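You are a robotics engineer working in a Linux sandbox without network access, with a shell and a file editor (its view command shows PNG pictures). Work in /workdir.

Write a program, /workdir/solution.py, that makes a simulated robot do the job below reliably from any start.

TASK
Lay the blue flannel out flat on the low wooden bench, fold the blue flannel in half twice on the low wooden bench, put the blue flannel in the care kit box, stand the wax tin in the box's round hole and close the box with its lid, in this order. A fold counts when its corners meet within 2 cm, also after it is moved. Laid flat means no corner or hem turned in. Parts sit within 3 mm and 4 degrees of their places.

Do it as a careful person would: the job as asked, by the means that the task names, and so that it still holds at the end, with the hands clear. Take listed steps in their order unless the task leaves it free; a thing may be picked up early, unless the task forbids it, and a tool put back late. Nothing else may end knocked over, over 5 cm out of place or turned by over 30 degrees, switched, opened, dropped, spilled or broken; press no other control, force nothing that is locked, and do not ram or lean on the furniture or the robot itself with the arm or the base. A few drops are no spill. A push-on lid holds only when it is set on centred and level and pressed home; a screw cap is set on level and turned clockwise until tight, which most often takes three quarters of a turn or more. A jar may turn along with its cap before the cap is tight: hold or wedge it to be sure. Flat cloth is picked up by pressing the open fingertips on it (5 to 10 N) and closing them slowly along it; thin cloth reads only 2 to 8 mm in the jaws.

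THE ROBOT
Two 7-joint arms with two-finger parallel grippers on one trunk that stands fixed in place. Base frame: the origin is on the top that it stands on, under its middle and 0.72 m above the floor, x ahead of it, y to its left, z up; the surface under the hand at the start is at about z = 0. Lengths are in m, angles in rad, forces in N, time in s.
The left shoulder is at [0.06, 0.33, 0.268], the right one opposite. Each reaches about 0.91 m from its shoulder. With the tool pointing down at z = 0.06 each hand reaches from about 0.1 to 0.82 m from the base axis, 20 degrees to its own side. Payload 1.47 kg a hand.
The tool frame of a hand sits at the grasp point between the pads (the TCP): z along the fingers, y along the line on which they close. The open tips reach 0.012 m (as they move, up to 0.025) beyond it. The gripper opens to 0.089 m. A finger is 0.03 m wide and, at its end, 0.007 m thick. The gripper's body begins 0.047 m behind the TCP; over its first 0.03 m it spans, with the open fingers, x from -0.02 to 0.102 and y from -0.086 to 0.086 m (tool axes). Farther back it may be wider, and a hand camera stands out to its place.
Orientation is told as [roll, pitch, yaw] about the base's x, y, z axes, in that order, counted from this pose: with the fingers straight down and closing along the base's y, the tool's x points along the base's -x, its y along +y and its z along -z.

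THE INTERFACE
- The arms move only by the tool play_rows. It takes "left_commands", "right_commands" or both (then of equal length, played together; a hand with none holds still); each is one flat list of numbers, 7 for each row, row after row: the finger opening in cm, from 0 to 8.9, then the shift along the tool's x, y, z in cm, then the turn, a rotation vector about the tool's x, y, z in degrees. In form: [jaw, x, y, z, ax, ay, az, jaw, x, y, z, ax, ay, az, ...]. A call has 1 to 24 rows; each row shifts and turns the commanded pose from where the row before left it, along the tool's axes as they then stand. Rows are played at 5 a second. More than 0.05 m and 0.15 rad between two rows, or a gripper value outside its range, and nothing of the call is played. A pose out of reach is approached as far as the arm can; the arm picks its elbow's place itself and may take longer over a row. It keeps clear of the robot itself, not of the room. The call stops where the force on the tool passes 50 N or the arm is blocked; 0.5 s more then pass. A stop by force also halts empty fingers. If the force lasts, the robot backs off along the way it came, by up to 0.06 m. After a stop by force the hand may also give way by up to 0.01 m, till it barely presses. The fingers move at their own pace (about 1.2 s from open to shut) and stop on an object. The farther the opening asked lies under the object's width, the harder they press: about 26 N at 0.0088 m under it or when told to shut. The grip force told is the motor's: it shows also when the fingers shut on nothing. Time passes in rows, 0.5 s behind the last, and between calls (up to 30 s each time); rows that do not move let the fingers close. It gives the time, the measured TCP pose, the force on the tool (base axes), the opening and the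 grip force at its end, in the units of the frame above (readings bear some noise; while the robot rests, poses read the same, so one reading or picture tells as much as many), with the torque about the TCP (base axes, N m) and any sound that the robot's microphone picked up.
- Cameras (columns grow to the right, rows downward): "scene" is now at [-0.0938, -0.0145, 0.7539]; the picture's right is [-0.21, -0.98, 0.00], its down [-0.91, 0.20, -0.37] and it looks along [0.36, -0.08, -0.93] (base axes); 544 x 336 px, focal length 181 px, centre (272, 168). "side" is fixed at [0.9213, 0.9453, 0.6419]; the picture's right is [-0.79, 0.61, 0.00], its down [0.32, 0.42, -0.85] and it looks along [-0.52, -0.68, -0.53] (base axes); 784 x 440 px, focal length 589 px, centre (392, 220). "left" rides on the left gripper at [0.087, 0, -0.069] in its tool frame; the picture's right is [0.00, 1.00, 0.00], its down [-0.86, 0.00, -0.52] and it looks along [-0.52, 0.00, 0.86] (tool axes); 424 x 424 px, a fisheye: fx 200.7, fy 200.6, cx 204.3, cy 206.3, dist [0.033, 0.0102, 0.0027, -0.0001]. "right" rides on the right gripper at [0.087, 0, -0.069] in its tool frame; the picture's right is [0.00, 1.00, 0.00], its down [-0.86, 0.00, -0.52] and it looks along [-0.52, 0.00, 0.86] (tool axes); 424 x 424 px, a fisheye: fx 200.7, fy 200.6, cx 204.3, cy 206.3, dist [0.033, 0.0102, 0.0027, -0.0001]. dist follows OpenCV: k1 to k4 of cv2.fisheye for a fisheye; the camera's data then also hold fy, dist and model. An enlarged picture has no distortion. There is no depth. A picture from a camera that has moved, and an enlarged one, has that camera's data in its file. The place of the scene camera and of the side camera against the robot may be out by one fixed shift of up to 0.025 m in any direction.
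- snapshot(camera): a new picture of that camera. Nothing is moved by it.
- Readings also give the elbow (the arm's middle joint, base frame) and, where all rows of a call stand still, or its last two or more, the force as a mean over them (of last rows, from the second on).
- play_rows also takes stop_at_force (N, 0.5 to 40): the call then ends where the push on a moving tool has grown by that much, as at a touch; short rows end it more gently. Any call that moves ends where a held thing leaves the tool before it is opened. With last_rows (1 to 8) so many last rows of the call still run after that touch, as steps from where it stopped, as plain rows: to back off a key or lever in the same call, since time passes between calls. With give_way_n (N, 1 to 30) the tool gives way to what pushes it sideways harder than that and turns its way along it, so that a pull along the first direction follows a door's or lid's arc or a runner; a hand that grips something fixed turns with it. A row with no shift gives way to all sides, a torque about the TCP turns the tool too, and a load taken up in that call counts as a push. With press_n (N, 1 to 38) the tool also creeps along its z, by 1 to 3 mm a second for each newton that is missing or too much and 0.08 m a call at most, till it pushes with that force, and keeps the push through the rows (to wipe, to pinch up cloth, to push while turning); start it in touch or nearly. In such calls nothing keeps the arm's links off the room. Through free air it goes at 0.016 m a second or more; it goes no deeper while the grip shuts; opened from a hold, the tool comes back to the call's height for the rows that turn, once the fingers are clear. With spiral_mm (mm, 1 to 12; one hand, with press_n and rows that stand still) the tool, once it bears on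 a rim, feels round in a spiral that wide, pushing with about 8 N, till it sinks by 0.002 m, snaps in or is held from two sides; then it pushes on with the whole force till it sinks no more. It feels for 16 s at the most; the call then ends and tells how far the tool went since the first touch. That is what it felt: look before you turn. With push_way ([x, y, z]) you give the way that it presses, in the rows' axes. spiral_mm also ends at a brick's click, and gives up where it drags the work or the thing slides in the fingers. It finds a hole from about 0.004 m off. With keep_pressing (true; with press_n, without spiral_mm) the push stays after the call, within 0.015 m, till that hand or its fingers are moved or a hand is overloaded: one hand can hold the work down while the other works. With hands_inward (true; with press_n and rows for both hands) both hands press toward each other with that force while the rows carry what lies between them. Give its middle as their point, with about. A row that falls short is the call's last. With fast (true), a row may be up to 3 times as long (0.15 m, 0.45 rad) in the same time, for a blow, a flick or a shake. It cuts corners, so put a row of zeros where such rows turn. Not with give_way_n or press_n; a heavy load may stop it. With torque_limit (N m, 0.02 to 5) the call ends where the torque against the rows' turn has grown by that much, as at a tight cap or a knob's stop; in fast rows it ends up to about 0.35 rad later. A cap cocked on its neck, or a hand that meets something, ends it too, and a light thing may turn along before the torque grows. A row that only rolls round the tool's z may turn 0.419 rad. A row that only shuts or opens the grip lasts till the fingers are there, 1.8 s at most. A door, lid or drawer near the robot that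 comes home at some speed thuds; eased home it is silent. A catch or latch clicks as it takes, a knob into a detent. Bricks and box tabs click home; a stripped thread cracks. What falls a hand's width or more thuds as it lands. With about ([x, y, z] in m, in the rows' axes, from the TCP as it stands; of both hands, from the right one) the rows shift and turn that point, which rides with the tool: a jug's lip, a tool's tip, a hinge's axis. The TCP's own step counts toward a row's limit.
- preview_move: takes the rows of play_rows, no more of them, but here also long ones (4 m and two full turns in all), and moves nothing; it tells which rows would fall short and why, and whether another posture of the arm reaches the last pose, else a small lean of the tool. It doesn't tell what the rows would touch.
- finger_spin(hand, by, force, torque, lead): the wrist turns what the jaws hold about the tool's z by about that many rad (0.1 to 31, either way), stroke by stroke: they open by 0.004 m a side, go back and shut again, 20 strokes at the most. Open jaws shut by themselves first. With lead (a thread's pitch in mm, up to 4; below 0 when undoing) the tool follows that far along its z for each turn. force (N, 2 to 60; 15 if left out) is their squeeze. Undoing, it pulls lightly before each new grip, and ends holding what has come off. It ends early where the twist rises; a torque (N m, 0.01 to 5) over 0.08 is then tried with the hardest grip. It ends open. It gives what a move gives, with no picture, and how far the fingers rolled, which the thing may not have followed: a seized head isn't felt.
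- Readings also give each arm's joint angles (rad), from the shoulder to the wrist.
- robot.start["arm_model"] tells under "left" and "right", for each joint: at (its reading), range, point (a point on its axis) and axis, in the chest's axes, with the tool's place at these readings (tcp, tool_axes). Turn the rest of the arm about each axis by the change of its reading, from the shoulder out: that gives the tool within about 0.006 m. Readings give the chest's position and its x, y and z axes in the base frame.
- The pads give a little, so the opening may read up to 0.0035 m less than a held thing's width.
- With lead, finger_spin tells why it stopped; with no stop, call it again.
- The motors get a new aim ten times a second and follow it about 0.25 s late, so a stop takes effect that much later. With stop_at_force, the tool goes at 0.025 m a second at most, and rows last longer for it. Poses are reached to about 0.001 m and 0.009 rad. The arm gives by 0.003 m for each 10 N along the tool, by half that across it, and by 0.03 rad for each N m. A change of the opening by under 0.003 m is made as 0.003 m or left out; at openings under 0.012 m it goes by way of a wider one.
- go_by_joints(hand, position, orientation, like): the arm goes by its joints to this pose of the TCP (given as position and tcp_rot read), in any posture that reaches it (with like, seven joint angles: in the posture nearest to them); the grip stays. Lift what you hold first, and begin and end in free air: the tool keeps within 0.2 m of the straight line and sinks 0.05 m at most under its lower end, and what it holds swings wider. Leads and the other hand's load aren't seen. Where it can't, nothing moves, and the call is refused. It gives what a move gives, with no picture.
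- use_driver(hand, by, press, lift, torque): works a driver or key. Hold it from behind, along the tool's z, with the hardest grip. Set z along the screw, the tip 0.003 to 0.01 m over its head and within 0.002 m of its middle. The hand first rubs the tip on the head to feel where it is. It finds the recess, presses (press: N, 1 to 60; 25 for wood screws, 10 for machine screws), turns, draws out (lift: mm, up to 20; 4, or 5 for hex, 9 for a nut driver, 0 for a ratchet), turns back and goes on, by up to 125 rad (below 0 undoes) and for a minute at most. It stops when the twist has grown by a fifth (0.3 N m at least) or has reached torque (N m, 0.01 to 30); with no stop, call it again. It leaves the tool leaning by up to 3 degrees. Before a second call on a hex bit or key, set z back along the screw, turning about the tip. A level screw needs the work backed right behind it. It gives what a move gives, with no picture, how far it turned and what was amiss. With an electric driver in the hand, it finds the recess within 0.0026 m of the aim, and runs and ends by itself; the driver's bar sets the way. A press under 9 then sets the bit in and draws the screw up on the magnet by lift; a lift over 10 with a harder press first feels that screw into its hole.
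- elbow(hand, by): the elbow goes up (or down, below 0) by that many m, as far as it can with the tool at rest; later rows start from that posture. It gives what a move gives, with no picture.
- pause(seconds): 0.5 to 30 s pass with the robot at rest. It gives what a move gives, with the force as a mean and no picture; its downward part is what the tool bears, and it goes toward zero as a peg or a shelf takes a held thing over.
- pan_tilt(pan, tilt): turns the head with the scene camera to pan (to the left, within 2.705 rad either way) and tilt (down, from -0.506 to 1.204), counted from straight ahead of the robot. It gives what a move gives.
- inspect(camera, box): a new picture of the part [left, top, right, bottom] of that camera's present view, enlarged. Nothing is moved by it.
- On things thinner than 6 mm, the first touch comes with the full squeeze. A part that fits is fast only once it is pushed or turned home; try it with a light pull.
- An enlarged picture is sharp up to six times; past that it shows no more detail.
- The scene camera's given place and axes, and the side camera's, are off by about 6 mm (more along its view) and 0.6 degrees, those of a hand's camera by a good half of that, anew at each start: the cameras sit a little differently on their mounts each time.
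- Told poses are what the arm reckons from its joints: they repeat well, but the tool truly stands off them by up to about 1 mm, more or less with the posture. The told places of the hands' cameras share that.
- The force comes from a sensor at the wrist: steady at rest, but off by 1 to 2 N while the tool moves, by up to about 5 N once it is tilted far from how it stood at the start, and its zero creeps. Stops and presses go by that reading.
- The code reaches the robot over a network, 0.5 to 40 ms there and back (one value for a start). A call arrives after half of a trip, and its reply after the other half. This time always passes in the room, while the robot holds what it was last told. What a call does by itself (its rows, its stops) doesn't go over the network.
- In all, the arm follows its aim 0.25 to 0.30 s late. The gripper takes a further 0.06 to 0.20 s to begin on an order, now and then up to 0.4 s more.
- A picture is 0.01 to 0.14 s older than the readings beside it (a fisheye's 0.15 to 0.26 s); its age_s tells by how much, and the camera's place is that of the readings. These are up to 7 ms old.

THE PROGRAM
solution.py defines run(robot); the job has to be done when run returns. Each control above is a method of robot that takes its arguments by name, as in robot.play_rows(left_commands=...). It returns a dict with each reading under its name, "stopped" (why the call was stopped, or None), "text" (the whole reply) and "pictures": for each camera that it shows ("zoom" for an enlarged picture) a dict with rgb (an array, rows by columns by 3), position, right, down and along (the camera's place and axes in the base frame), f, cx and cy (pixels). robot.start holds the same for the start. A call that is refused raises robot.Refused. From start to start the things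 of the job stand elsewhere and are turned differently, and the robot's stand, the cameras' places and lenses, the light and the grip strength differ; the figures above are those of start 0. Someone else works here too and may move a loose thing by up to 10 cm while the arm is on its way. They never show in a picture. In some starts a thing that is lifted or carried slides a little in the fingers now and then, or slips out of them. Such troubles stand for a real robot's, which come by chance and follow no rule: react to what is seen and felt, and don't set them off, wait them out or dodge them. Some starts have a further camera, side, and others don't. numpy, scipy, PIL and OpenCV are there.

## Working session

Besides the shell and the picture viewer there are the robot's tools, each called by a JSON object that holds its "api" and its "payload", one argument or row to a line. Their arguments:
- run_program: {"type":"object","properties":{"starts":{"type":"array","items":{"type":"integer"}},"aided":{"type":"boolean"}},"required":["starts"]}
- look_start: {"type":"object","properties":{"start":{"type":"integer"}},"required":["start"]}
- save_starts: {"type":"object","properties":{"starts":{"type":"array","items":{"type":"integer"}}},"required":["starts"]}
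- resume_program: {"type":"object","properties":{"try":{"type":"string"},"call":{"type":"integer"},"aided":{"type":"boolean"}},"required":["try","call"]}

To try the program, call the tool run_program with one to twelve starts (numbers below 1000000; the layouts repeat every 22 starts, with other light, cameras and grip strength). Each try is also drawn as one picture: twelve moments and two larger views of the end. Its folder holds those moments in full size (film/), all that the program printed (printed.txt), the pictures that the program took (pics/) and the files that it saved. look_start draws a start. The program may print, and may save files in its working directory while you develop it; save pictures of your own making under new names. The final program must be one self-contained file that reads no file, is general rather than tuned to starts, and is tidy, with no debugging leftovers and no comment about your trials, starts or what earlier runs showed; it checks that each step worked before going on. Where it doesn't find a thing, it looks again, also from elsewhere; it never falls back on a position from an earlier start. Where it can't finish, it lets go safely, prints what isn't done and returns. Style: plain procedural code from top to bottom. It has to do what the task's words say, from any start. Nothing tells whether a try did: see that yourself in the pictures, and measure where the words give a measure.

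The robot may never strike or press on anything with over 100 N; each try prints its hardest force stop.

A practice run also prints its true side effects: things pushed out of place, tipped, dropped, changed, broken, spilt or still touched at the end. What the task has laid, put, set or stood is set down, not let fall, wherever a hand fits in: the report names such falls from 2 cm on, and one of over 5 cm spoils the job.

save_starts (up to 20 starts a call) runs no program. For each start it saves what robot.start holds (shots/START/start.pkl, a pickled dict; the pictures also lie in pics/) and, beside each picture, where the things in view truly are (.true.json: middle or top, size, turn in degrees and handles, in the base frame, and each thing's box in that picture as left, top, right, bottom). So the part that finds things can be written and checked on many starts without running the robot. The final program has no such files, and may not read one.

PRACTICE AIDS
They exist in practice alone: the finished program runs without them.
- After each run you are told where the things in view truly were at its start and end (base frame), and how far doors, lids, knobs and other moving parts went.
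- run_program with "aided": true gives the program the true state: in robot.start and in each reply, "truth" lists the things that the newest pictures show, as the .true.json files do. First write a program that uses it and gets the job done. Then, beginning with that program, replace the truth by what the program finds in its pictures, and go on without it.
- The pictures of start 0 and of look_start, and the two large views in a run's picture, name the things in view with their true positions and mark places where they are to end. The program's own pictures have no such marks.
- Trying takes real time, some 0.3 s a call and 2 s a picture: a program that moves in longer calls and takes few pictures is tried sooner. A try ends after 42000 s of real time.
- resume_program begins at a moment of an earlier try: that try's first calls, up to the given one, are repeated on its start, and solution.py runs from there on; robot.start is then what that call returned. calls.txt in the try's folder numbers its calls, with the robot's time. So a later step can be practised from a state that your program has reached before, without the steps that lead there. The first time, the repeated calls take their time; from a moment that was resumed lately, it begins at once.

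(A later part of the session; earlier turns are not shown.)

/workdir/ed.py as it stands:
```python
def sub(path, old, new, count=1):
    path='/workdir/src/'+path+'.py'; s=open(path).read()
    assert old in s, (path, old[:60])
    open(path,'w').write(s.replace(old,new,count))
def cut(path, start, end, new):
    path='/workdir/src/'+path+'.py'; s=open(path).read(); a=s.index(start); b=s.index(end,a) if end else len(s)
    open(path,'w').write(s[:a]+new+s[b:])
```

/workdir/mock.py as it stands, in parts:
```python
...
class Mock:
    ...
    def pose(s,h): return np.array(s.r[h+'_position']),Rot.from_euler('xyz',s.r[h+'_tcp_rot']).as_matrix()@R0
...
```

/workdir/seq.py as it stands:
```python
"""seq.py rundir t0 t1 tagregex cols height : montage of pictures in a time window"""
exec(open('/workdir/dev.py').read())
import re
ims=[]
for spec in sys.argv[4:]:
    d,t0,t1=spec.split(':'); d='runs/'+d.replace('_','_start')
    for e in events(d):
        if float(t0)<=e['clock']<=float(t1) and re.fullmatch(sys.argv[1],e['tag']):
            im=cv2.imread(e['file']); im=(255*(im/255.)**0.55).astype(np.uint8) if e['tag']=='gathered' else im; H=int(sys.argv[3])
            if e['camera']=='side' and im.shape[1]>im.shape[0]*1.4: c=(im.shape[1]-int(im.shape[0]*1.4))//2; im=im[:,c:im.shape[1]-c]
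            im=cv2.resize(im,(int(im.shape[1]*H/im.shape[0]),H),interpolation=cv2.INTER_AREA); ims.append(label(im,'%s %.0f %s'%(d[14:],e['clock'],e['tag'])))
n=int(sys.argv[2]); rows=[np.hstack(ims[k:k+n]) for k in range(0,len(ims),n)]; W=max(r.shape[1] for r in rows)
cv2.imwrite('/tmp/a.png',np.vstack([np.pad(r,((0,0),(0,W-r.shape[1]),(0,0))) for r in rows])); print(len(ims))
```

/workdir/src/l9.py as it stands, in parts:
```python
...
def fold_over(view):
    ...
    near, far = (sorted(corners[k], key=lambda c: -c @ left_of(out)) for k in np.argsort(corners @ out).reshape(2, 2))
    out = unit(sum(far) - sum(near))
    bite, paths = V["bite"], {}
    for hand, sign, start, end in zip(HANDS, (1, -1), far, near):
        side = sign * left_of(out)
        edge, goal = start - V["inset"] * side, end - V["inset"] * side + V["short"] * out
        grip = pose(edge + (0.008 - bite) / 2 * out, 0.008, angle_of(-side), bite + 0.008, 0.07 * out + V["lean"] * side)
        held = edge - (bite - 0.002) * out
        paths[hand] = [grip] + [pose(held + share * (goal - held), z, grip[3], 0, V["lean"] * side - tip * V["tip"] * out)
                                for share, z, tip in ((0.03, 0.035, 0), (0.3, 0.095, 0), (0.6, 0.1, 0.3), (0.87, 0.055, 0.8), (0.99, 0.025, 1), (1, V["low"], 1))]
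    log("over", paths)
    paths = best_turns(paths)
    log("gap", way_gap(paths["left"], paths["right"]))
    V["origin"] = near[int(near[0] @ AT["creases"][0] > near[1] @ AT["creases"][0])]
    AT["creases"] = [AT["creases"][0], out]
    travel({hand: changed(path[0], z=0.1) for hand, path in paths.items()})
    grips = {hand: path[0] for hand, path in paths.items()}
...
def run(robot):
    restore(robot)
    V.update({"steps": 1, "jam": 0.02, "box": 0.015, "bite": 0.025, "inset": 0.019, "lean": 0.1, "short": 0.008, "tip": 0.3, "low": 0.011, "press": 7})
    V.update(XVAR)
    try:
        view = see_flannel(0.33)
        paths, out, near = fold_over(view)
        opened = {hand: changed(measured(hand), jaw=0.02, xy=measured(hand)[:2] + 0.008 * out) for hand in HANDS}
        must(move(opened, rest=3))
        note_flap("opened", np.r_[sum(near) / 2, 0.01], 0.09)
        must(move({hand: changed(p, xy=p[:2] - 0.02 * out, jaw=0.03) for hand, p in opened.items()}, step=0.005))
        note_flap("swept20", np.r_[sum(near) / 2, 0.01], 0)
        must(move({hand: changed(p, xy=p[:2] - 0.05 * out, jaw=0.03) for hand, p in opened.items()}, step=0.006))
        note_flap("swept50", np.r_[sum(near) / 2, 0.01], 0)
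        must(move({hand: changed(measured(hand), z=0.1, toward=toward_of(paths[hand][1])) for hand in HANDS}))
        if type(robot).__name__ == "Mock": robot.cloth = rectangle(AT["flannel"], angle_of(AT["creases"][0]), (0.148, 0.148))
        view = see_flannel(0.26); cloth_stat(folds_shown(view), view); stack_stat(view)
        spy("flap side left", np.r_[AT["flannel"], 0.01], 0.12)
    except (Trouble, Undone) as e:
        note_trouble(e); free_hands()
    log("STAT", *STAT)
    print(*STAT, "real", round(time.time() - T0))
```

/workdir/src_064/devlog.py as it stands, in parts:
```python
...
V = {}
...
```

```bash
cd /workdir && PYTHONPATH=. python3 - <<'EOF'
from ed import *
sub('l9','pose(held + share * (goal - held), z, grip[3], 0, V["lean"] * side - tip * V["tip"] * out)','pose(held + share * (goal - held), z, grip[3] - 0.3 * share**2 * (hand == "left"), 0, V["lean"] * side - tip * V["tip"] * out * (hand == "right"))')
sub('l9','''        opened = {hand''','''        opened = {hand''')
sub('l9','xy=p[:2] - 0.02 * out, jaw=0.03)','xy=p[:2] - 0.02 * out, jaw=0.03, yaw=p[3] - 0.08 * (hand == "left"))')
sub('l9','xy=p[:2] - 0.05 * out, jaw=0.03)','xy=p[:2] - 0.05 * out, jaw=0.03, yaw=p[3] - 0.2 * (hand == "left"))')
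EOF
python3 build.py l9 && python3 mock.py 13 2>&1 | tail -20; grep " gap " /tmp/mock13/log.txt
```

```text
l4.0/r4.0 
    taken w4.0/4.0 top10 0(-296 -148 z0) 1(-296 -0 z0) 2(0 -0 z0) 3(-0 -148 z0) 
    over w4.0/4.0 top10 0(-296 -148 z0) 1(-296 -0 z0) 2(0 -0 z0) 3(-0 -148 z0) 
    down w4.0/4.0 top10 0(-296 -148 z0) 1(-296 -0 z0) 2(0 -0 z0) 3(-0 -148 z0) 
    opened w20.0/20.0 top10 0(-296 -148 z0) 1(-296 -0 z0) 2(0 -0 z0) 3(-0 -148 z0) 
    swept20 w30.0/30.0 top10 0(-296 -148 z0) 1(-296 -0 z0) 2(0 -0 z0) 3(-0 -148 z0) 
    swept50 w30.0/30.0 top10 0(-296 -148 z0) 1(-296 -0 z0) 2(0 -0 z0) 3(-0 -148 z0) 
 26s s2 a0.25 [148 148 148 148] o0.99 z10: L147 0(-74 -74 z0) 1(-74 74 z0) 2(74 74 z0) 3(74 -74 z0) real 2
13 l4.0/r4.0 
    taken w4.0/4.0 top10 0(-296 -148 z0) 1(-296 -0 z0) 2(0 -0 z0) 3(-0 -148 z0) 
    over w4.0/4.0 top10 0(-296 -148 z0) 1(-296 -0 z0) 2(0 -0 z0) 3(-0 -148 z0) 
    down w4.0/4.0 top10 0(-296 -148 z0) 1(-296 -0 z0) 2(0 -0 z0) 3(-0 -148 z0) 
    opened w20.0/20.0 top10 0(-296 -148 z0) 1(-296 -0 z0) 2(0 -0 z0) 3(-0 -148 z0) 
    swept20 w30.0/30.0 top10 0(-296 -148 z0) 1(-296 -0 z0) 2(0 -0 z0) 3(-0 -148 z0) 
    swept50 w30.0/30.0 top10 0(-296 -148 z0) 1(-296 -0 z0) 2(0 -0 z0) 3(-0 -148 z0) 
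 26s s2 a0.25 [148 148 148 148] o0.99 z10: L147 0(-74 -74 z0) 1(-74 74 z0) 2(74 74 z0) 3(74 -74 z0)
[   3.7     1] gap 0.01622303116405218
[  26.1     2] shape share 0.248 [0.1458 0.146  0.1463 0.1469] rect 0.147 0.147 gap 0.0016
```

```bash
cd /workdir && cat src/l9.py && wc -l src/*.py && tail -5 solution.py
```

```text
def note_flap(tag, point, size=0.07):
    TAG[0] = "flap " + tag; picture("left", (110, 150, 310, 350))
    t = truth("blue flannel")
    oc = np.array(t["own_corners"]); q = 1000 * (oc[:, :2] - V["origin"])
    STAT.append("\n    %s w%.1f/%.1f top%.0f " % (tag, 1000 * width("left"), 1000 * width("right"), 1000 * t["top_z"]) + " ".join("%d(%.0f %.0f z%.0f)" % (k, -q[k] @ AT["creases"][1], -q[k] @ AT["creases"][0], 1000 * oc[k, 2]) for k in range(4)))
    if size: spy("flap side " + tag, point, size)


def fold_over(view):
    corners, out = corners_of(view), left_of(AT["creases"][0])
    out = out * np.sign(out @ way_into_box()[1])
    near, far = (sorted(corners[k], key=lambda c: -c @ left_of(out)) for k in np.argsort(corners @ out).reshape(2, 2))
    out = unit(sum(far) - sum(near))
    bite, paths = V["bite"], {}
    for hand, sign, start, end in zip(HANDS, (1, -1), far, near):
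        side = sign * left_of(out)
        edge, goal = start - V["inset"] * side, end - V["inset"] * side + V["short"] * out
        grip = pose(edge + (0.008 - bite) / 2 * out, 0.008, angle_of(-side), bite + 0.008, 0.07 * out + V["lean"] * side)
        held = edge - (bite - 0.002) * out
        paths[hand] = [grip] + [pose(held + share * (goal - held), z, grip[3] - 0.3 * share**2 * (hand == "left"), 0, V["lean"] * side - tip * V["tip"] * out * (hand == "right"))
                                for share, z, tip in ((0.03, 0.035, 0), (0.3, 0.095, 0), (0.6, 0.1, 0.3), (0.87, 0.055, 0.8), (0.99, 0.025, 1), (1, V["low"], 1))]
    log("over", paths)
    paths = best_turns(paths)
    log("gap", way_gap(paths["left"], paths["right"]))
    V["origin"] = near[int(near[0] @ AT["creases"][0] > near[1] @ AT["creases"][0])]
    AT["creases"] = [AT["creases"][0], out]
    travel({hand: changed(path[0], z=0.1) for hand, path in paths.items()})
    grips = {hand: path[0] for hand, path in paths.items()}
    come_down(grips)
    jaws = np.r_[np.arange(bite + 0.008, 0.0125, -0.005), 0, 0]
    squeeze({hand: [changed(grip, xy=grip[:2] - out * (grip[6] - max(jaw, 0.005)) / 2, jaw=jaw) for jaw in jaws] for hand, grip in grips.items()}, V["press"])
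    note_flap("taken", np.r_[sum(far) / 2, 0.02], 0.1)
    must(move({hand: path[1:4] for hand, path in paths.items()}, step=0.02))
    note_flap("over", np.r_[view["centre"], 0.04], 0.17)
    must(move({hand: path[4:] for hand, path in paths.items()}, step=0.015))
    note_flap("down", np.r_[(sum(near) / 2 + view["centre"]) / 2, 0.01], 0.12)
    AT["flannel"] = (sum(near) / 2 + view["centre"]) / 2
    return paths, out, near


def run(robot):
    restore(robot)
    V.update({"steps": 1, "jam": 0.02, "box": 0.015, "bite": 0.025, "inset": 0.019, "lean": 0.1, "short": 0.008, "tip": 0.3, "low": 0.011, "press": 7})
    V.update(XVAR)
    try:
        view = see_flannel(0.33)
        paths, out, near = fold_over(view)
        opened = {hand: changed(measured(hand), jaw=0.02, xy=measured(hand)[:2] + 0.008 * out) for hand in HANDS}
        must(move(opened, rest=3))
        note_flap("opened", np.r_[sum(near) / 2, 0.01], 0.09)
        must(move({hand: changed(p, xy=p[:2] - 0.02 * out, jaw=0.03, yaw=p[3] - 0.08 * (hand == "left")) for hand, p in opened.items()}, step=0.005))
        note_flap("swept20", np.r_[sum(near) / 2, 0.01], 0)
        must(move({hand: changed(p, xy=p[:2] - 0.05 * out, jaw=0.03, yaw=p[3] - 0.2 * (hand == "left")) for hand, p in opened.items()}, step=0.006))
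        note_flap("swept50", np.r_[sum(near) / 2, 0.01], 0)
        must(move({hand: changed(measured(hand), z=0.1, toward=toward_of(paths[hand][1])) for hand in HANDS}))
        if type(robot).__name__ == "Mock": robot.cloth = rectangle(AT["flannel"], angle_of(AT["creases"][0]), (0.148, 0.148))
        view = see_flannel(0.26); cloth_stat(folds_shown(view), view); stack_stat(view)
        spy("flap side left", np.r_[AT["flannel"], 0.01], 0.12)
    except (Trouble, Undone) as e:
        note_trouble(e); free_hands()
    log("STAT", *STAT)
    print(*STAT, "real", round(time.time() - T0))
    90 src/base.py
   704 src/clothact.py
   197 src/clothvis.py
   168 src/devlog.py
    45 src/e1.py
    15 src/e10.py
    30 src/e2.py
   108 src/e3.py
    20 src/e4.py
   155 src/e5.py
    92 src/e6.py
    24 src/e7.py
    85 src/e8.py
    99 src/e9.py
    40 src/final.py
   135 src/find.py
    37 src/head.py
    28 src/l1.py
    44 src/l2.py
    34 src/l3.py
    86 src/l4.py
    73 src/l5.py
    56 src/l6.py
    18 src/l7.py
    37 src/l8.py
    63 src/l9.py
   313 src/motion.py
   150 src/plan.py
   213 src/rigid.py
   168 src/rigidact.py
    10 src/state.py
   125 src/vis.py
  3462 total
        spy("flap side left", np.r_[AT["flannel"], 0.01], 0.12)
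    except (Trouble, Undone) as e:
        note_trouble(e); free_hands()
    log("STAT", *STAT)
    print(*STAT, "real", round(time.time() - T0))
```

{"api": "resume_program", "payload": {
  "try": "048_start13",
  "call": 145,
  "aided": true
}}

```text
start 13: the program ran to its end; ended at 241 s after 19 calls; force stops 0; side effects: none; picture: runs/065_start13/film.png
truly, at the start (base frame, m): blue flannel middle [0.359, 0.099, 0.017], its own corners [[0.329, 0.005, 0.008], [0.42, 0.082, 0.002], [0.388, 0.195, 0.003], [0.251, 0.062, 0.002]], 28% lying open; low wooden bench top [0.297, 0.17, 0.0], turned 45.0 degrees; care kit box inside top [0.711, 0.23, 0.005], turned 45.0 degrees; red wax tin middle [0.126, -0.011, 0.016], turned 74.0 degrees; maple box lid middle [0.22, -0.223, 0.018], turned 43.0 degrees
truly, at the end (base frame, m): blue flannel middle [0.391, 0.088, 0.002], its own corners [[0.232, 0.057, 0.001], [0.467, 0.228, 0.001], [0.461, 0.226, 0.014], [0.233, 0.059, 0.002]], 50% lying open; low wooden bench top [0.297, 0.17, 0.0], turned 45.0 degrees; care kit box inside top [0.711, 0.23, 0.005], turned 45.0 degrees; red wax tin middle [0.126, -0.011, 0.016], turned 74.0 degrees; maple box lid middle [0.22, -0.223, 0.018], turned 43.0 degrees; care kit box middle [0.686, 0.254, 0.022], turned 45.0 degrees; neck parts board middle [0.364, 0.187, -0.247], turned 45.0 degrees
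l2.0/r0.0 
    taken w2.0/0.0 top15 0(-3 1 z1) 1(-282 -5 z0) 2(-278 -0 z1) 3(-6 3 z2) !! stopped in row 3 (right hand): the held thing left the tool;  real 476
```

```bash
cd /workdir && cat runs/065_start13/log.txt | tail -30; python3 seq.py "flap.*" 3 400 065_13:0:999
```

```text
[ 211.3    25] over {'left': [array([ 0.4749,  0.2124,  0.008 , -0.9393, -0.122 , -0.0025,  0.033 ]), array([ 0.4568,  0.199 ,  0.035 , -0.9396, -0.0807, -0.059 ,  0.    ]), array([ 0.3986,  0.1557,  0.095 , -0.9663, -0.0807, -0.059 ,  0.    ]), array([ 0.3341,  0.1077,  0.1   , -1.0473, -0.0807, -0.059 ,  0.    ]), array([ 0.2759,  0.0644,  0.055 , -1.1664, -0.0807, -0.059 ,  0.    ]), array([ 0.2501,  0.0451,  0.025 , -1.2334, -0.0807, -0.059 ,  0.    ]), array([ 0.2479,  0.0435,  0.011 , -1.2393, -0.0807, -0.059 ,  0.    ])], 'right': [array([0.5429, 0.1224, 0.008 , 2.2023, 0.0394, 0.1155, 0.033 ]), array([0.5245, 0.109 , 0.035 , 2.2023, 0.0807, 0.059 , 0.    ]), array([0.4645, 0.0659, 0.095 , 2.2023, 0.0807, 0.059 , 0.    ]), array([ 0.3978,  0.018 ,  0.1   ,  2.2023,  0.1338, -0.0136,  0.    ]), array([ 0.3378, -0.0251,  0.055 ,  2.2023,  0.2224, -0.1347,  0.    ]), array([ 0.3111, -0.0443,  0.025 ,  2.2023,  0.2578, -0.1831,  0.    ]), array([ 0.3089, -0.0459,  0.011 ,  2.2023,  0.2578, -0.1831,  0.    ])]}
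[ 211.3    25] gap 0.01813699826568589
[ 225.5   199] bite left [ 0.4653  0.2029  0.0026 -0.9366 -0.1231 -0.0015  0.    ] F [1.7, -0.1, 5.4] w 0.002 28.4 q [0.375, 0.229, -0.098, 2.442, 0.321, 0.457, 2.197]
[ 225.5   199] bite right [ 0.5326  0.1163  0.0022 -4.0823  0.046   0.1051  0.    ] F [0.5, 0.8, 6.8] w 0.0 1.7 q [0.681, 0.899, 0.059, 1.285, 0.068, 1.007, 1.623]
[ 225.5   203] flap side taken true [[0.232, 0.057, 0.001], [0.461, 0.216, 0.0], [0.455, 0.217, 0.001], [0.233, 0.06, 0.002]] 0.015 0.49
[ 226.8   231] stopped stopped in row 3 (right hand): the held thing left the tool; the commanded pose is now the measured one
[ 226.8   231] Traceback (most recent call last):
  File "solution.py", line 2279, in run
    paths, out, near = fold_over(view)
                       ~~~~~~~~~^^^^^^
  File "solution.py", line 2265, in fold_over
    must(move({hand: path[1:4] for hand, path in paths.items()}, step=0.02))
    ~~~~^^^^^^^^^^^^^^^^^^^^^^^^^^^^^^^^^^^^^^^^^^^^^^^^^^^^^^^^^^^^^^^^^^^^
  File "solution.py", line 609, in must
    raise Trouble(stopped)
<run_path>.Trouble: stopped in row 3 (right hand): the held thing left the tool; the commanded pose is now the measured one

[ 241.0   476] STAT l2.0/r0.0 
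    taken w2.0/0.0 top15 0(-3 1 z1) 1(-282 -5 z0) 2(-278 -0 z1) 3(-6 3 z2) !! stopped in row 3 (right hand): the held thing left the tool; 
2
```

View /tmp/a.png

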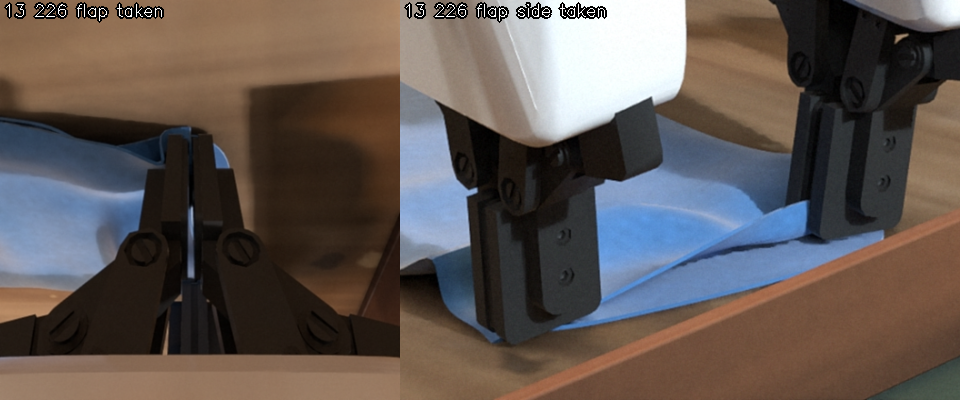

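```bash
cd /workdir && cat src/head.py src/motion.py src/final.py
```

```text
from itertools import combinations, permutations, product

import cv2
import numpy as np
from scipy.ndimage import gaussian_filter1d, map_coordinates, maximum_filter1d
from scipy.optimize import least_squares
from scipy.spatial.transform import Rotation as Rot

HALF_PX = 0.5
HANDS = ("left", "right")
SHOULDER = {"left": np.array([0.06, 0.33]), "right": np.array([0.06, -0.33])}
FINGERS_DOWN = np.diag([-1.0, 1.0, -1.0])
TIP = 0.025                      # the shut fingertips lie this far beyond the TCP
OPEN = 0.089
SIDE = 0.295                     # of the square flannel
ABSENT = 9.0                     # the height, in a plan, of a hand that is not there yet
BOXED = 3                        # the flannel's stage after 0, 1 and 2 folds
PATIENCE = 1200                  # s; after this the flannel isn't laid out again

ROBOT = {}                       # the robot and its newest readings
JAW = {"left": OPEN, "right": OPEN}
AT = {"creases": [], "times laid": 0}       # where the things were last seen, and how the flannel lies


class Trouble(Exception):
    """A step that could not be finished."""


class Undone(Exception):
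    """The flannel has to be laid out anew."""


class GivenUp(Exception):
    """A part of the job that can't be done."""


MISHAPS = (Trouble, ValueError, IndexError, cv2.error)       # the last three: a picture that makes no sense

# ---------------------------------------------------------------- moving
# A pose is [x, y, z, yaw, lean x, lean y, opening]: the place of the shut fingertips, the unwrapped turn about the
# vertical, a lean as a level rotation vector, and the finger opening.

STILL = np.array([0.003, 0.003, 0.003, 0.02, 0.02, 0.02])


def call(name, **arguments):
    try:
        reply = getattr(ROBOT["robot"], name)(**arguments)
    except ROBOT["robot"].Refused as refusal:
        raise Trouble("refused: %s" % refusal)
    ROBOT.update(reply)
    note_call(name)
    return reply


def other(hand):
    return HANDS[hand == "left"]


def heading(angle):
    return np.stack([np.cos(angle), np.sin(angle)], -1)


def angle_of(v):
    return np.arctan2(v[..., 1], v[..., 0])


def wrap(angle, period=2 * np.pi):
    return (angle + period / 2) % period - period / 2


def left_of(v):
    return np.stack([-v[..., 1], v[..., 0]], -1)


def pose(xy, z, yaw, jaw, toward=(0.0, 0.0)):
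    """toward: the level direction that the wrist leans to, as long as the lean in rad."""
    xy, toward = np.asarray(xy, float), np.asarray(toward)
    return np.stack(np.broadcast_arrays(xy[..., 0], xy[..., 1], z, yaw, -toward[..., 1], toward[..., 0], jaw), -1)


def toward_of(p):
    return -left_of(p[..., 4:6])


def tool_axes(p):
    return (Rot.from_rotvec([p[4], p[5], 0]) * Rot.from_euler("z", p[3])).as_matrix() @ FINGERS_DOWN


def pose_of(tip, axes, about, jaw):
    """The pose of fingertips with these tool axes, its yaw within half a turn of about."""
    lean = np.cross([0, 0, 1.0], -axes[:, 2])
    lean = unit(lean) * np.arctan2(np.linalg.norm(lean), -axes[2, 2])
    upright = Rot.from_rotvec(-lean).as_matrix() @ axes @ FINGERS_DOWN
    return np.r_[tip, about + wrap(angle_of(upright[:2, 0]) - about), lean[:2], jaw]


def measured(hand):
    axes = Rot.from_euler("xyz", ROBOT[hand + "_tcp_rot"]).as_matrix() @ FINGERS_DOWN
    tip = np.array(ROBOT[hand + "_position"]) + TIP * axes[:, 2]
    wrist = ROBOT[hand + "_joint angles"][6] * (1 if hand == "left" else -1)
    return pose_of(tip, axes, angle_of(tip[:2] - SHOULDER[hand]) - np.pi + wrist, JAW[hand])


def width(hand):
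    return ROBOT[hand + "_grip_width"]


def holds(hand):
    return JAW[hand] == 0 and width(hand) > 0.0008


def must(stopped):
    if stopped:
        raise Trouble(stopped)


def changed(p, xy=None, z=None, yaw=None, jaw=None, toward=None):
    return pose(p[:2] if xy is None else xy, p[2] if z is None else z, p[3] if yaw is None else yaw,
                p[6] if jaw is None else jaw, toward_of(p) if toward is None else toward)


def play(tracks, **options):
    """Plays rows of poses, one list for each hand that moves."""
    rows = {}
    for hand, track in tracks.items():
        track = [measured(hand)] + list(track)
        axes = [tool_axes(p) for p in track]
        tcp = [p[:3] - TIP * a[:, 2] for p, a in zip(track, axes)]
        rows[hand] = [[np.clip(track[k + 1][6], 0, OPEN) * 100, *(axes[k].T @ (tcp[k + 1] - tcp[k]) * 100),
                       *Rot.from_matrix(axes[k].T @ axes[k + 1]).as_rotvec(degrees=True)] for k in range(len(track) - 1)]
    for first in range(0, len(rows[hand]), 24):
        part = {hand: np.round(r[first:first + 24], 4) for hand, r in rows.items()}
        reply = call("play_rows", **{hand + "_commands": r.ravel().tolist() for hand, r in part.items()}, **options)
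        JAW.update({hand: r[-1, 0] / 100 for hand, r in part.items()})
        if reply["stopped"]:
            log("stopped", reply["stopped"])
            return reply["stopped"]
    for hand, track in tracks.items():
        if np.linalg.norm((measured(hand) - track[-1])[:3]) > 0.012 and "press_n" not in options:
            log("fell short", hand, track[-1], reply["text"])
            return "the %s hand fell short" % hand
    return None


def move(paths, step=0.04, turn=0.13, jaw_step=1.0, rest=0, **options):
    """Moves one hand or both through the given poses in straight lines; tells why it was stopped, if it was."""
    paths = {hand: np.vstack([measured(hand), path]) for hand, path in paths.items()}
    tracks = {hand: [] for hand in paths}
    steps = np.broadcast_to(step, len(next(iter(paths.values()))) - 1)
    for k, length in enumerate(steps):
        count = 1
        for path in paths.values():
            d = path[k + 1] - path[k]
            count = max(count, np.linalg.norm(d[:3]) / length, np.linalg.norm(d[3:6]) / turn, abs(d[6]) / jaw_step)
        count = int(np.ceil(count - 1e-6))
        for hand, path in paths.items():
            tracks[hand] += list(np.linspace(path[k], path[k + 1], count + 1)[1:])
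    return play({hand: track + track[-1:] * rest for hand, track in tracks.items()}, **options)


def segment_gap(a, b, c, d):
    """Distance between the segments ab and cd; below zero where they cross."""
    def to_segment(p, s, t):
        along = np.clip(((p - s) * (t - s)).sum(-1) / (((t - s) ** 2).sum(-1) + 1e-12), 0, 1)
        return np.linalg.norm(p - s - along[..., None] * (t - s), axis=-1)
    gap = np.minimum(np.minimum(to_segment(a, c, d), to_segment(b, c, d)), np.minimum(to_segment(c, a, b), to_segment(d, a, b)))
    crossing = (cross(b - a, c - a) * cross(b - a, d - a) < 0) & (cross(d - c, a - c) * cross(d - c, b - c) < 0)
    return np.where(crossing, -gap, gap)


def reach_room(hand, xy, leaning=0.0):
    """How far inside its working range a hand is at this place: upright, or reaching that much farther by leaning."""
    out, from_other = (np.linalg.norm(xy - SHOULDER[side], axis=-1) for side in (hand, other(hand)))
    return np.min([0.71 + leaning - out, out - 0.25, from_other + leaning / 2 - 0.19, np.linalg.norm(xy, axis=-1) - 0.16], 0)


def pair_room(left, right):
    apart = segment_gap(SHOULDER["left"], left, SHOULDER["right"], right) - 0.10
    return np.minimum(np.minimum(reach_room("left", left), reach_room("right", right)), apart)


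def hand_balls(hand, p):
    """Balls that enclose a hand and its forearm: centres and radii."""
    linkage = 0.025 + p[6] / 2
    local = np.array([[0, 0, -0.015, 0.02], [0, linkage, -0.06, 0.02], [0, -linkage, -0.06, 0.02], [0, 0.02, -0.1, 0.04],
                      [0, -0.02, -0.1, 0.04], [0, 0.02, -0.14, 0.04], [0, -0.02, -0.14, 0.04], [0, 0, -0.2, 0.047], [0, 0, -0.26, 0.05],
                      [0.094, 0, -0.11, 0.025], [0.06, 0, -0.135, 0.015], [-0.036, 0, -0.125, 0.023]])
    centres = p[:3] + local[:, :3] @ tool_axes(p).T
    back = np.r_[SHOULDER[hand], 0.55] - centres[8]
    forearm = centres[8] + np.outer([0.076, 0.15, 0.22, 0.29], unit(back))
    return np.vstack([centres, forearm]), np.r_[local[:, 3], [0.058] * 4]


def hands_gap(left, right):
    (a, ra), (b, rb) = hand_balls("left", left), hand_balls("right", right)
    return (np.linalg.norm(a[:, None] - b[None], axis=-1) - ra[:, None] - rb[None]).min()


def way_gap(left, right):
    """The least gap between the hands along two paths that are followed together."""
    return min(hands_gap(a, b) for k in range(len(left) - 1)
               for a, b in zip(np.linspace(left[k], left[k + 1], 9), np.linspace(right[k], right[k + 1], 9)))


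def wrist_turn(hand, p):
    """About how far the last joint is turned from its middle in a pose."""
    out = p[..., :2] - SHOULDER[hand]
    return p[..., 3] - angle_of(out) + np.pi - 1.6 * cross(out, toward_of(p)) / np.linalg.norm(out, axis=-1)


def wrist_room(hand, path):
    """How far the wrist stays from the ends of its turn along a path."""
    return 3.05 - np.abs(wrist_turn(hand, np.asarray(path))).max()


def leaned(hand, p):
    """The pose with the wrist leaned as far as it has to be: toward a shoulder that is far off, away from the other arm's."""
    out, from_other = p[:2] - SHOULDER[hand], p[:2] - SHOULDER[other(hand)]
    short = np.linalg.norm(out) - (0.056 + np.sqrt(0.649**2 - (p[2] + 0.004) ** 2))
    for way, lean in ((-unit(out), min(short / 0.24, 0.6)), (unit(from_other), min(5 * (0.21 - np.linalg.norm(from_other)), 0.3))):
        if lean > 0:
            p = changed(p, toward=toward_of(p) + way * max(lean - toward_of(p) @ way, 0))
    return p


def within_reach(hand, p):
    wrist = p[:3] - 0.325 * tool_axes(p)[:, 2]
    return np.hypot(np.linalg.norm(wrist[:2] - SHOULDER[hand]) - 0.076, wrist[2] - 0.321) < 0.645


def turned(path, by):
    return np.asarray(path) + [0, 0, 0, by, 0, 0, 0]


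def best_turn(hand, path, period=np.pi):
    """The path with the hand turned by whole periods so that the wrist has room and least to turn."""
    now = measured(hand)[3]
    choices = [turned(path, k * period) for k in range(-8, 9)]
    return min(choices, key=lambda c: abs(np.atleast_2d(c)[0, 3] - now) - 30 * min(wrist_room(hand, c) - 0.4, 0))


def best_turns(paths):
    """As best_turn for two hands, which also have to keep clear of each other; None where they can't. A hand that holds
    something stays turned as it is."""
    choices = {hand: [c for c in (turned(paths[hand], k * np.pi) for k in ([0] if holds(hand) else range(-5, 6))) if wrist_room(hand, c) > 0.1]
               for hand in HANDS}
    best, least = None, np.inf
    for left, right in product(choices["left"], choices["right"]):
        gap = way_gap(left, right)
        cost = -300 * min(gap - 0.025, 0) + sum(abs(c[0, 3] - measured(hand)[3]) - 20 * min(wrist_room(hand, c) - 0.4, 0)
                                                for hand, c in zip(HANDS, (left, right)))
        if gap > 0.004 and cost < least:
            best, least = {"left": left, "right": right}, cost
    return best


def within_turn(hand, xy, yaw):
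    toward = angle_of(xy - SHOULDER[hand])
    return np.clip(yaw, toward - 5.6, toward - 0.65)


def parked(hand):
    xy, now = SHOULDER[hand] + 0.33 * heading(-0.6 if hand == "right" else 0.45), measured(hand)
    return pose(xy, 0.2, within_turn(hand, xy, now[3]), now[6])


def arc(hand, start, end):
    """About the poses that a hand passes when its joints turn evenly from one pose to the other."""
    path, out = np.linspace(start, end, 12), np.array([start[:2], end[:2]]) - SHOULDER[hand]
    path[:, :2] = SHOULDER[hand] + np.linspace(*np.linalg.norm(out, axis=1), 12)[:, None] * heading(np.linspace(*angle_of(out), 12))
    return path


def go(hand, p):
    """Brings a hand to a pose by its joints, with the elbow above the line from the shoulder to the hand."""
    if (np.abs(p - measured(hand))[:6] < STILL).all() and abs(ROBOT[hand + "_joint angles"][2]) < 0.2:
        return
    axes, out, sign = tool_axes(p), angle_of(p[:2] - SHOULDER[hand]), -1 if hand == "left" else 1
    try:
        stopped = call("go_by_joints", hand=hand, position=(p[:3] - TIP * axes[:, 2]).tolist(),
                       orientation=Rot.from_matrix(axes @ FINGERS_DOWN).as_euler("xyz").tolist(),
                       like=[sign * out, 0.1, 0, 2.1, 0, 0.9, sign * (out - p[3] - np.pi)])["stopped"]
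    except Trouble as refusal:
        log("refused", hand, p, refusal)
        STAT.append("refused")
        stopped = move({hand: arc(hand, measured(hand), changed(p, jaw=JAW[hand]))[1:]})
    if stopped:
        raise Trouble("the %s hand was stopped on its way: %s" % (hand, stopped))


def route_gap(route):
    """The least gap between the hands when they go to these poses one after the other."""
    at, least = {hand: measured(hand) for hand in HANDS}, np.inf
    for hand, goal in route:
        for at[hand] in arc(hand, at[hand], goal)[1:]:
            least = min(least, hands_gap(at["left"], at["right"]))
    return least


def travel(goals):
    """Brings hands to new poses, well above the bench and clear of each other. An empty hand that has no goal steps aside."""
    goals = {**{hand: parked(hand) for hand in HANDS if not holds(hand)}, **goals}
    legs, aside = list(goals.items()), [(hand, parked(hand)) for hand in goals]
    routes = [before + after for before in ([], aside[:1], aside[1:], aside, aside[::-1]) for after in (legs, legs[::-1])]
    now = {hand: measured(hand) for hand in HANDS}
    last = hands_gap(*({**now, **goals}[hand] for hand in HANDS))
    route = max(routes, key=lambda route: min(route_gap(route), 0.03, last - 0.002))
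    if route_gap(route) < min(0.0, hands_gap(now["left"], now["right"]) - 0.002):
        raise Trouble("the hands would meet")
    for hand, goal in route:
        go(hand, goal)


def picture(camera, box=None):
    reply = call("snapshot", camera=camera) if box is None else call("inspect", camera=camera, box=[int(v) for v in box])
    pic = dict(reply["pictures"][camera if box is None else "zoom"], camera=camera)
    note_picture(pic)
    return pic


def enlarged(pic, points):
    """A new, enlarged picture of the part of a camera's present view that holds these points."""
    uv = project(pic, points)
    size = np.clip(np.ptp(uv, axis=0).max(), 72, 420)
    corner = np.clip((uv.min(0) + uv.max(0) - size) / 2, 0, 423 - size)
    return picture(pic["camera"], [*corner, *(corner.astype(int) + int(size))])


def look_pose(hand, xy, height, yaw, ahead=None, aside=0.0):
    """The pose that holds the hand's camera at this height with the place that far ahead of it and to its left, or as near
    to that as the robot's own body allows."""
    ahead = 0.13 * height if ahead is None else ahead
    xy = xy + (0.087 - ahead) * heading(yaw) - aside * left_of(heading(yaw))
    for post, least in ((np.zeros(2), 0.17), (SHOULDER[other(hand)], 0.23), (SHOULDER[hand], 0.25)):
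        xy = post + unit(xy - post) * max(np.linalg.norm(xy - post), least)
    return leaned(hand, pose(xy, height - 0.094, within_turn(hand, xy, yaw), OPEN))


def look_from(hand, p):
    travel({hand: p})
    play({hand: [changed(measured(hand), jaw=OPEN)]})
    return picture(hand)


def look_down(xy, height, yaw=None, **offsets):
    """A picture from the left hand above a place."""
    xy = np.asarray(xy, float)[:2]
    yaw = within_turn("left", xy, measured("left")[3] if yaw is None else yaw)
    return look_from("left", look_pose("left", xy, height, yaw, **offsets))
# ---------------------------------------------------------------- the job

def persist(step):
    """Repeats a step till it finds its work done."""
    reason = "it doesn't sit in its place"
    for _ in range(10):
        try:
            if step():
                return
        except MISHAPS as trouble:
            note_trouble(trouble)
            reason = str(trouble)
            free_hands()
    raise GivenUp(reason)


def run(robot):
    ROBOT.update(robot.start, robot=robot)
    undone = ["folding the flannel and putting it in the box", "standing the tin in its hole", "closing the box"]
    try:
        persist(survey)
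        STAT.append("@%.0f\n" % ROBOT["clock"])
        pack_flannel()
        STAT.append("@%.0f\n" % ROBOT["clock"])
        undone.pop(0)
        persist(place_tin)
        STAT.append("@%.0f\n" % ROBOT["clock"])
        undone.pop(0)
        persist(place_lid)
        STAT.append("@%.0f\n" % ROBOT["clock"])
        print("Done: the flannel and the tin are in the box and the lid is on.")
    except (GivenUp, *MISHAPS) as reason:
        note_trouble(reason)
        print("Not done: %s (%s)." % (", ".join(undone), reason))
    try:
        free_hands()
        travel({})
    except Trouble as trouble:
        print("The hands could not be parked: %s." % trouble)
    log("STAT", *STAT)
```

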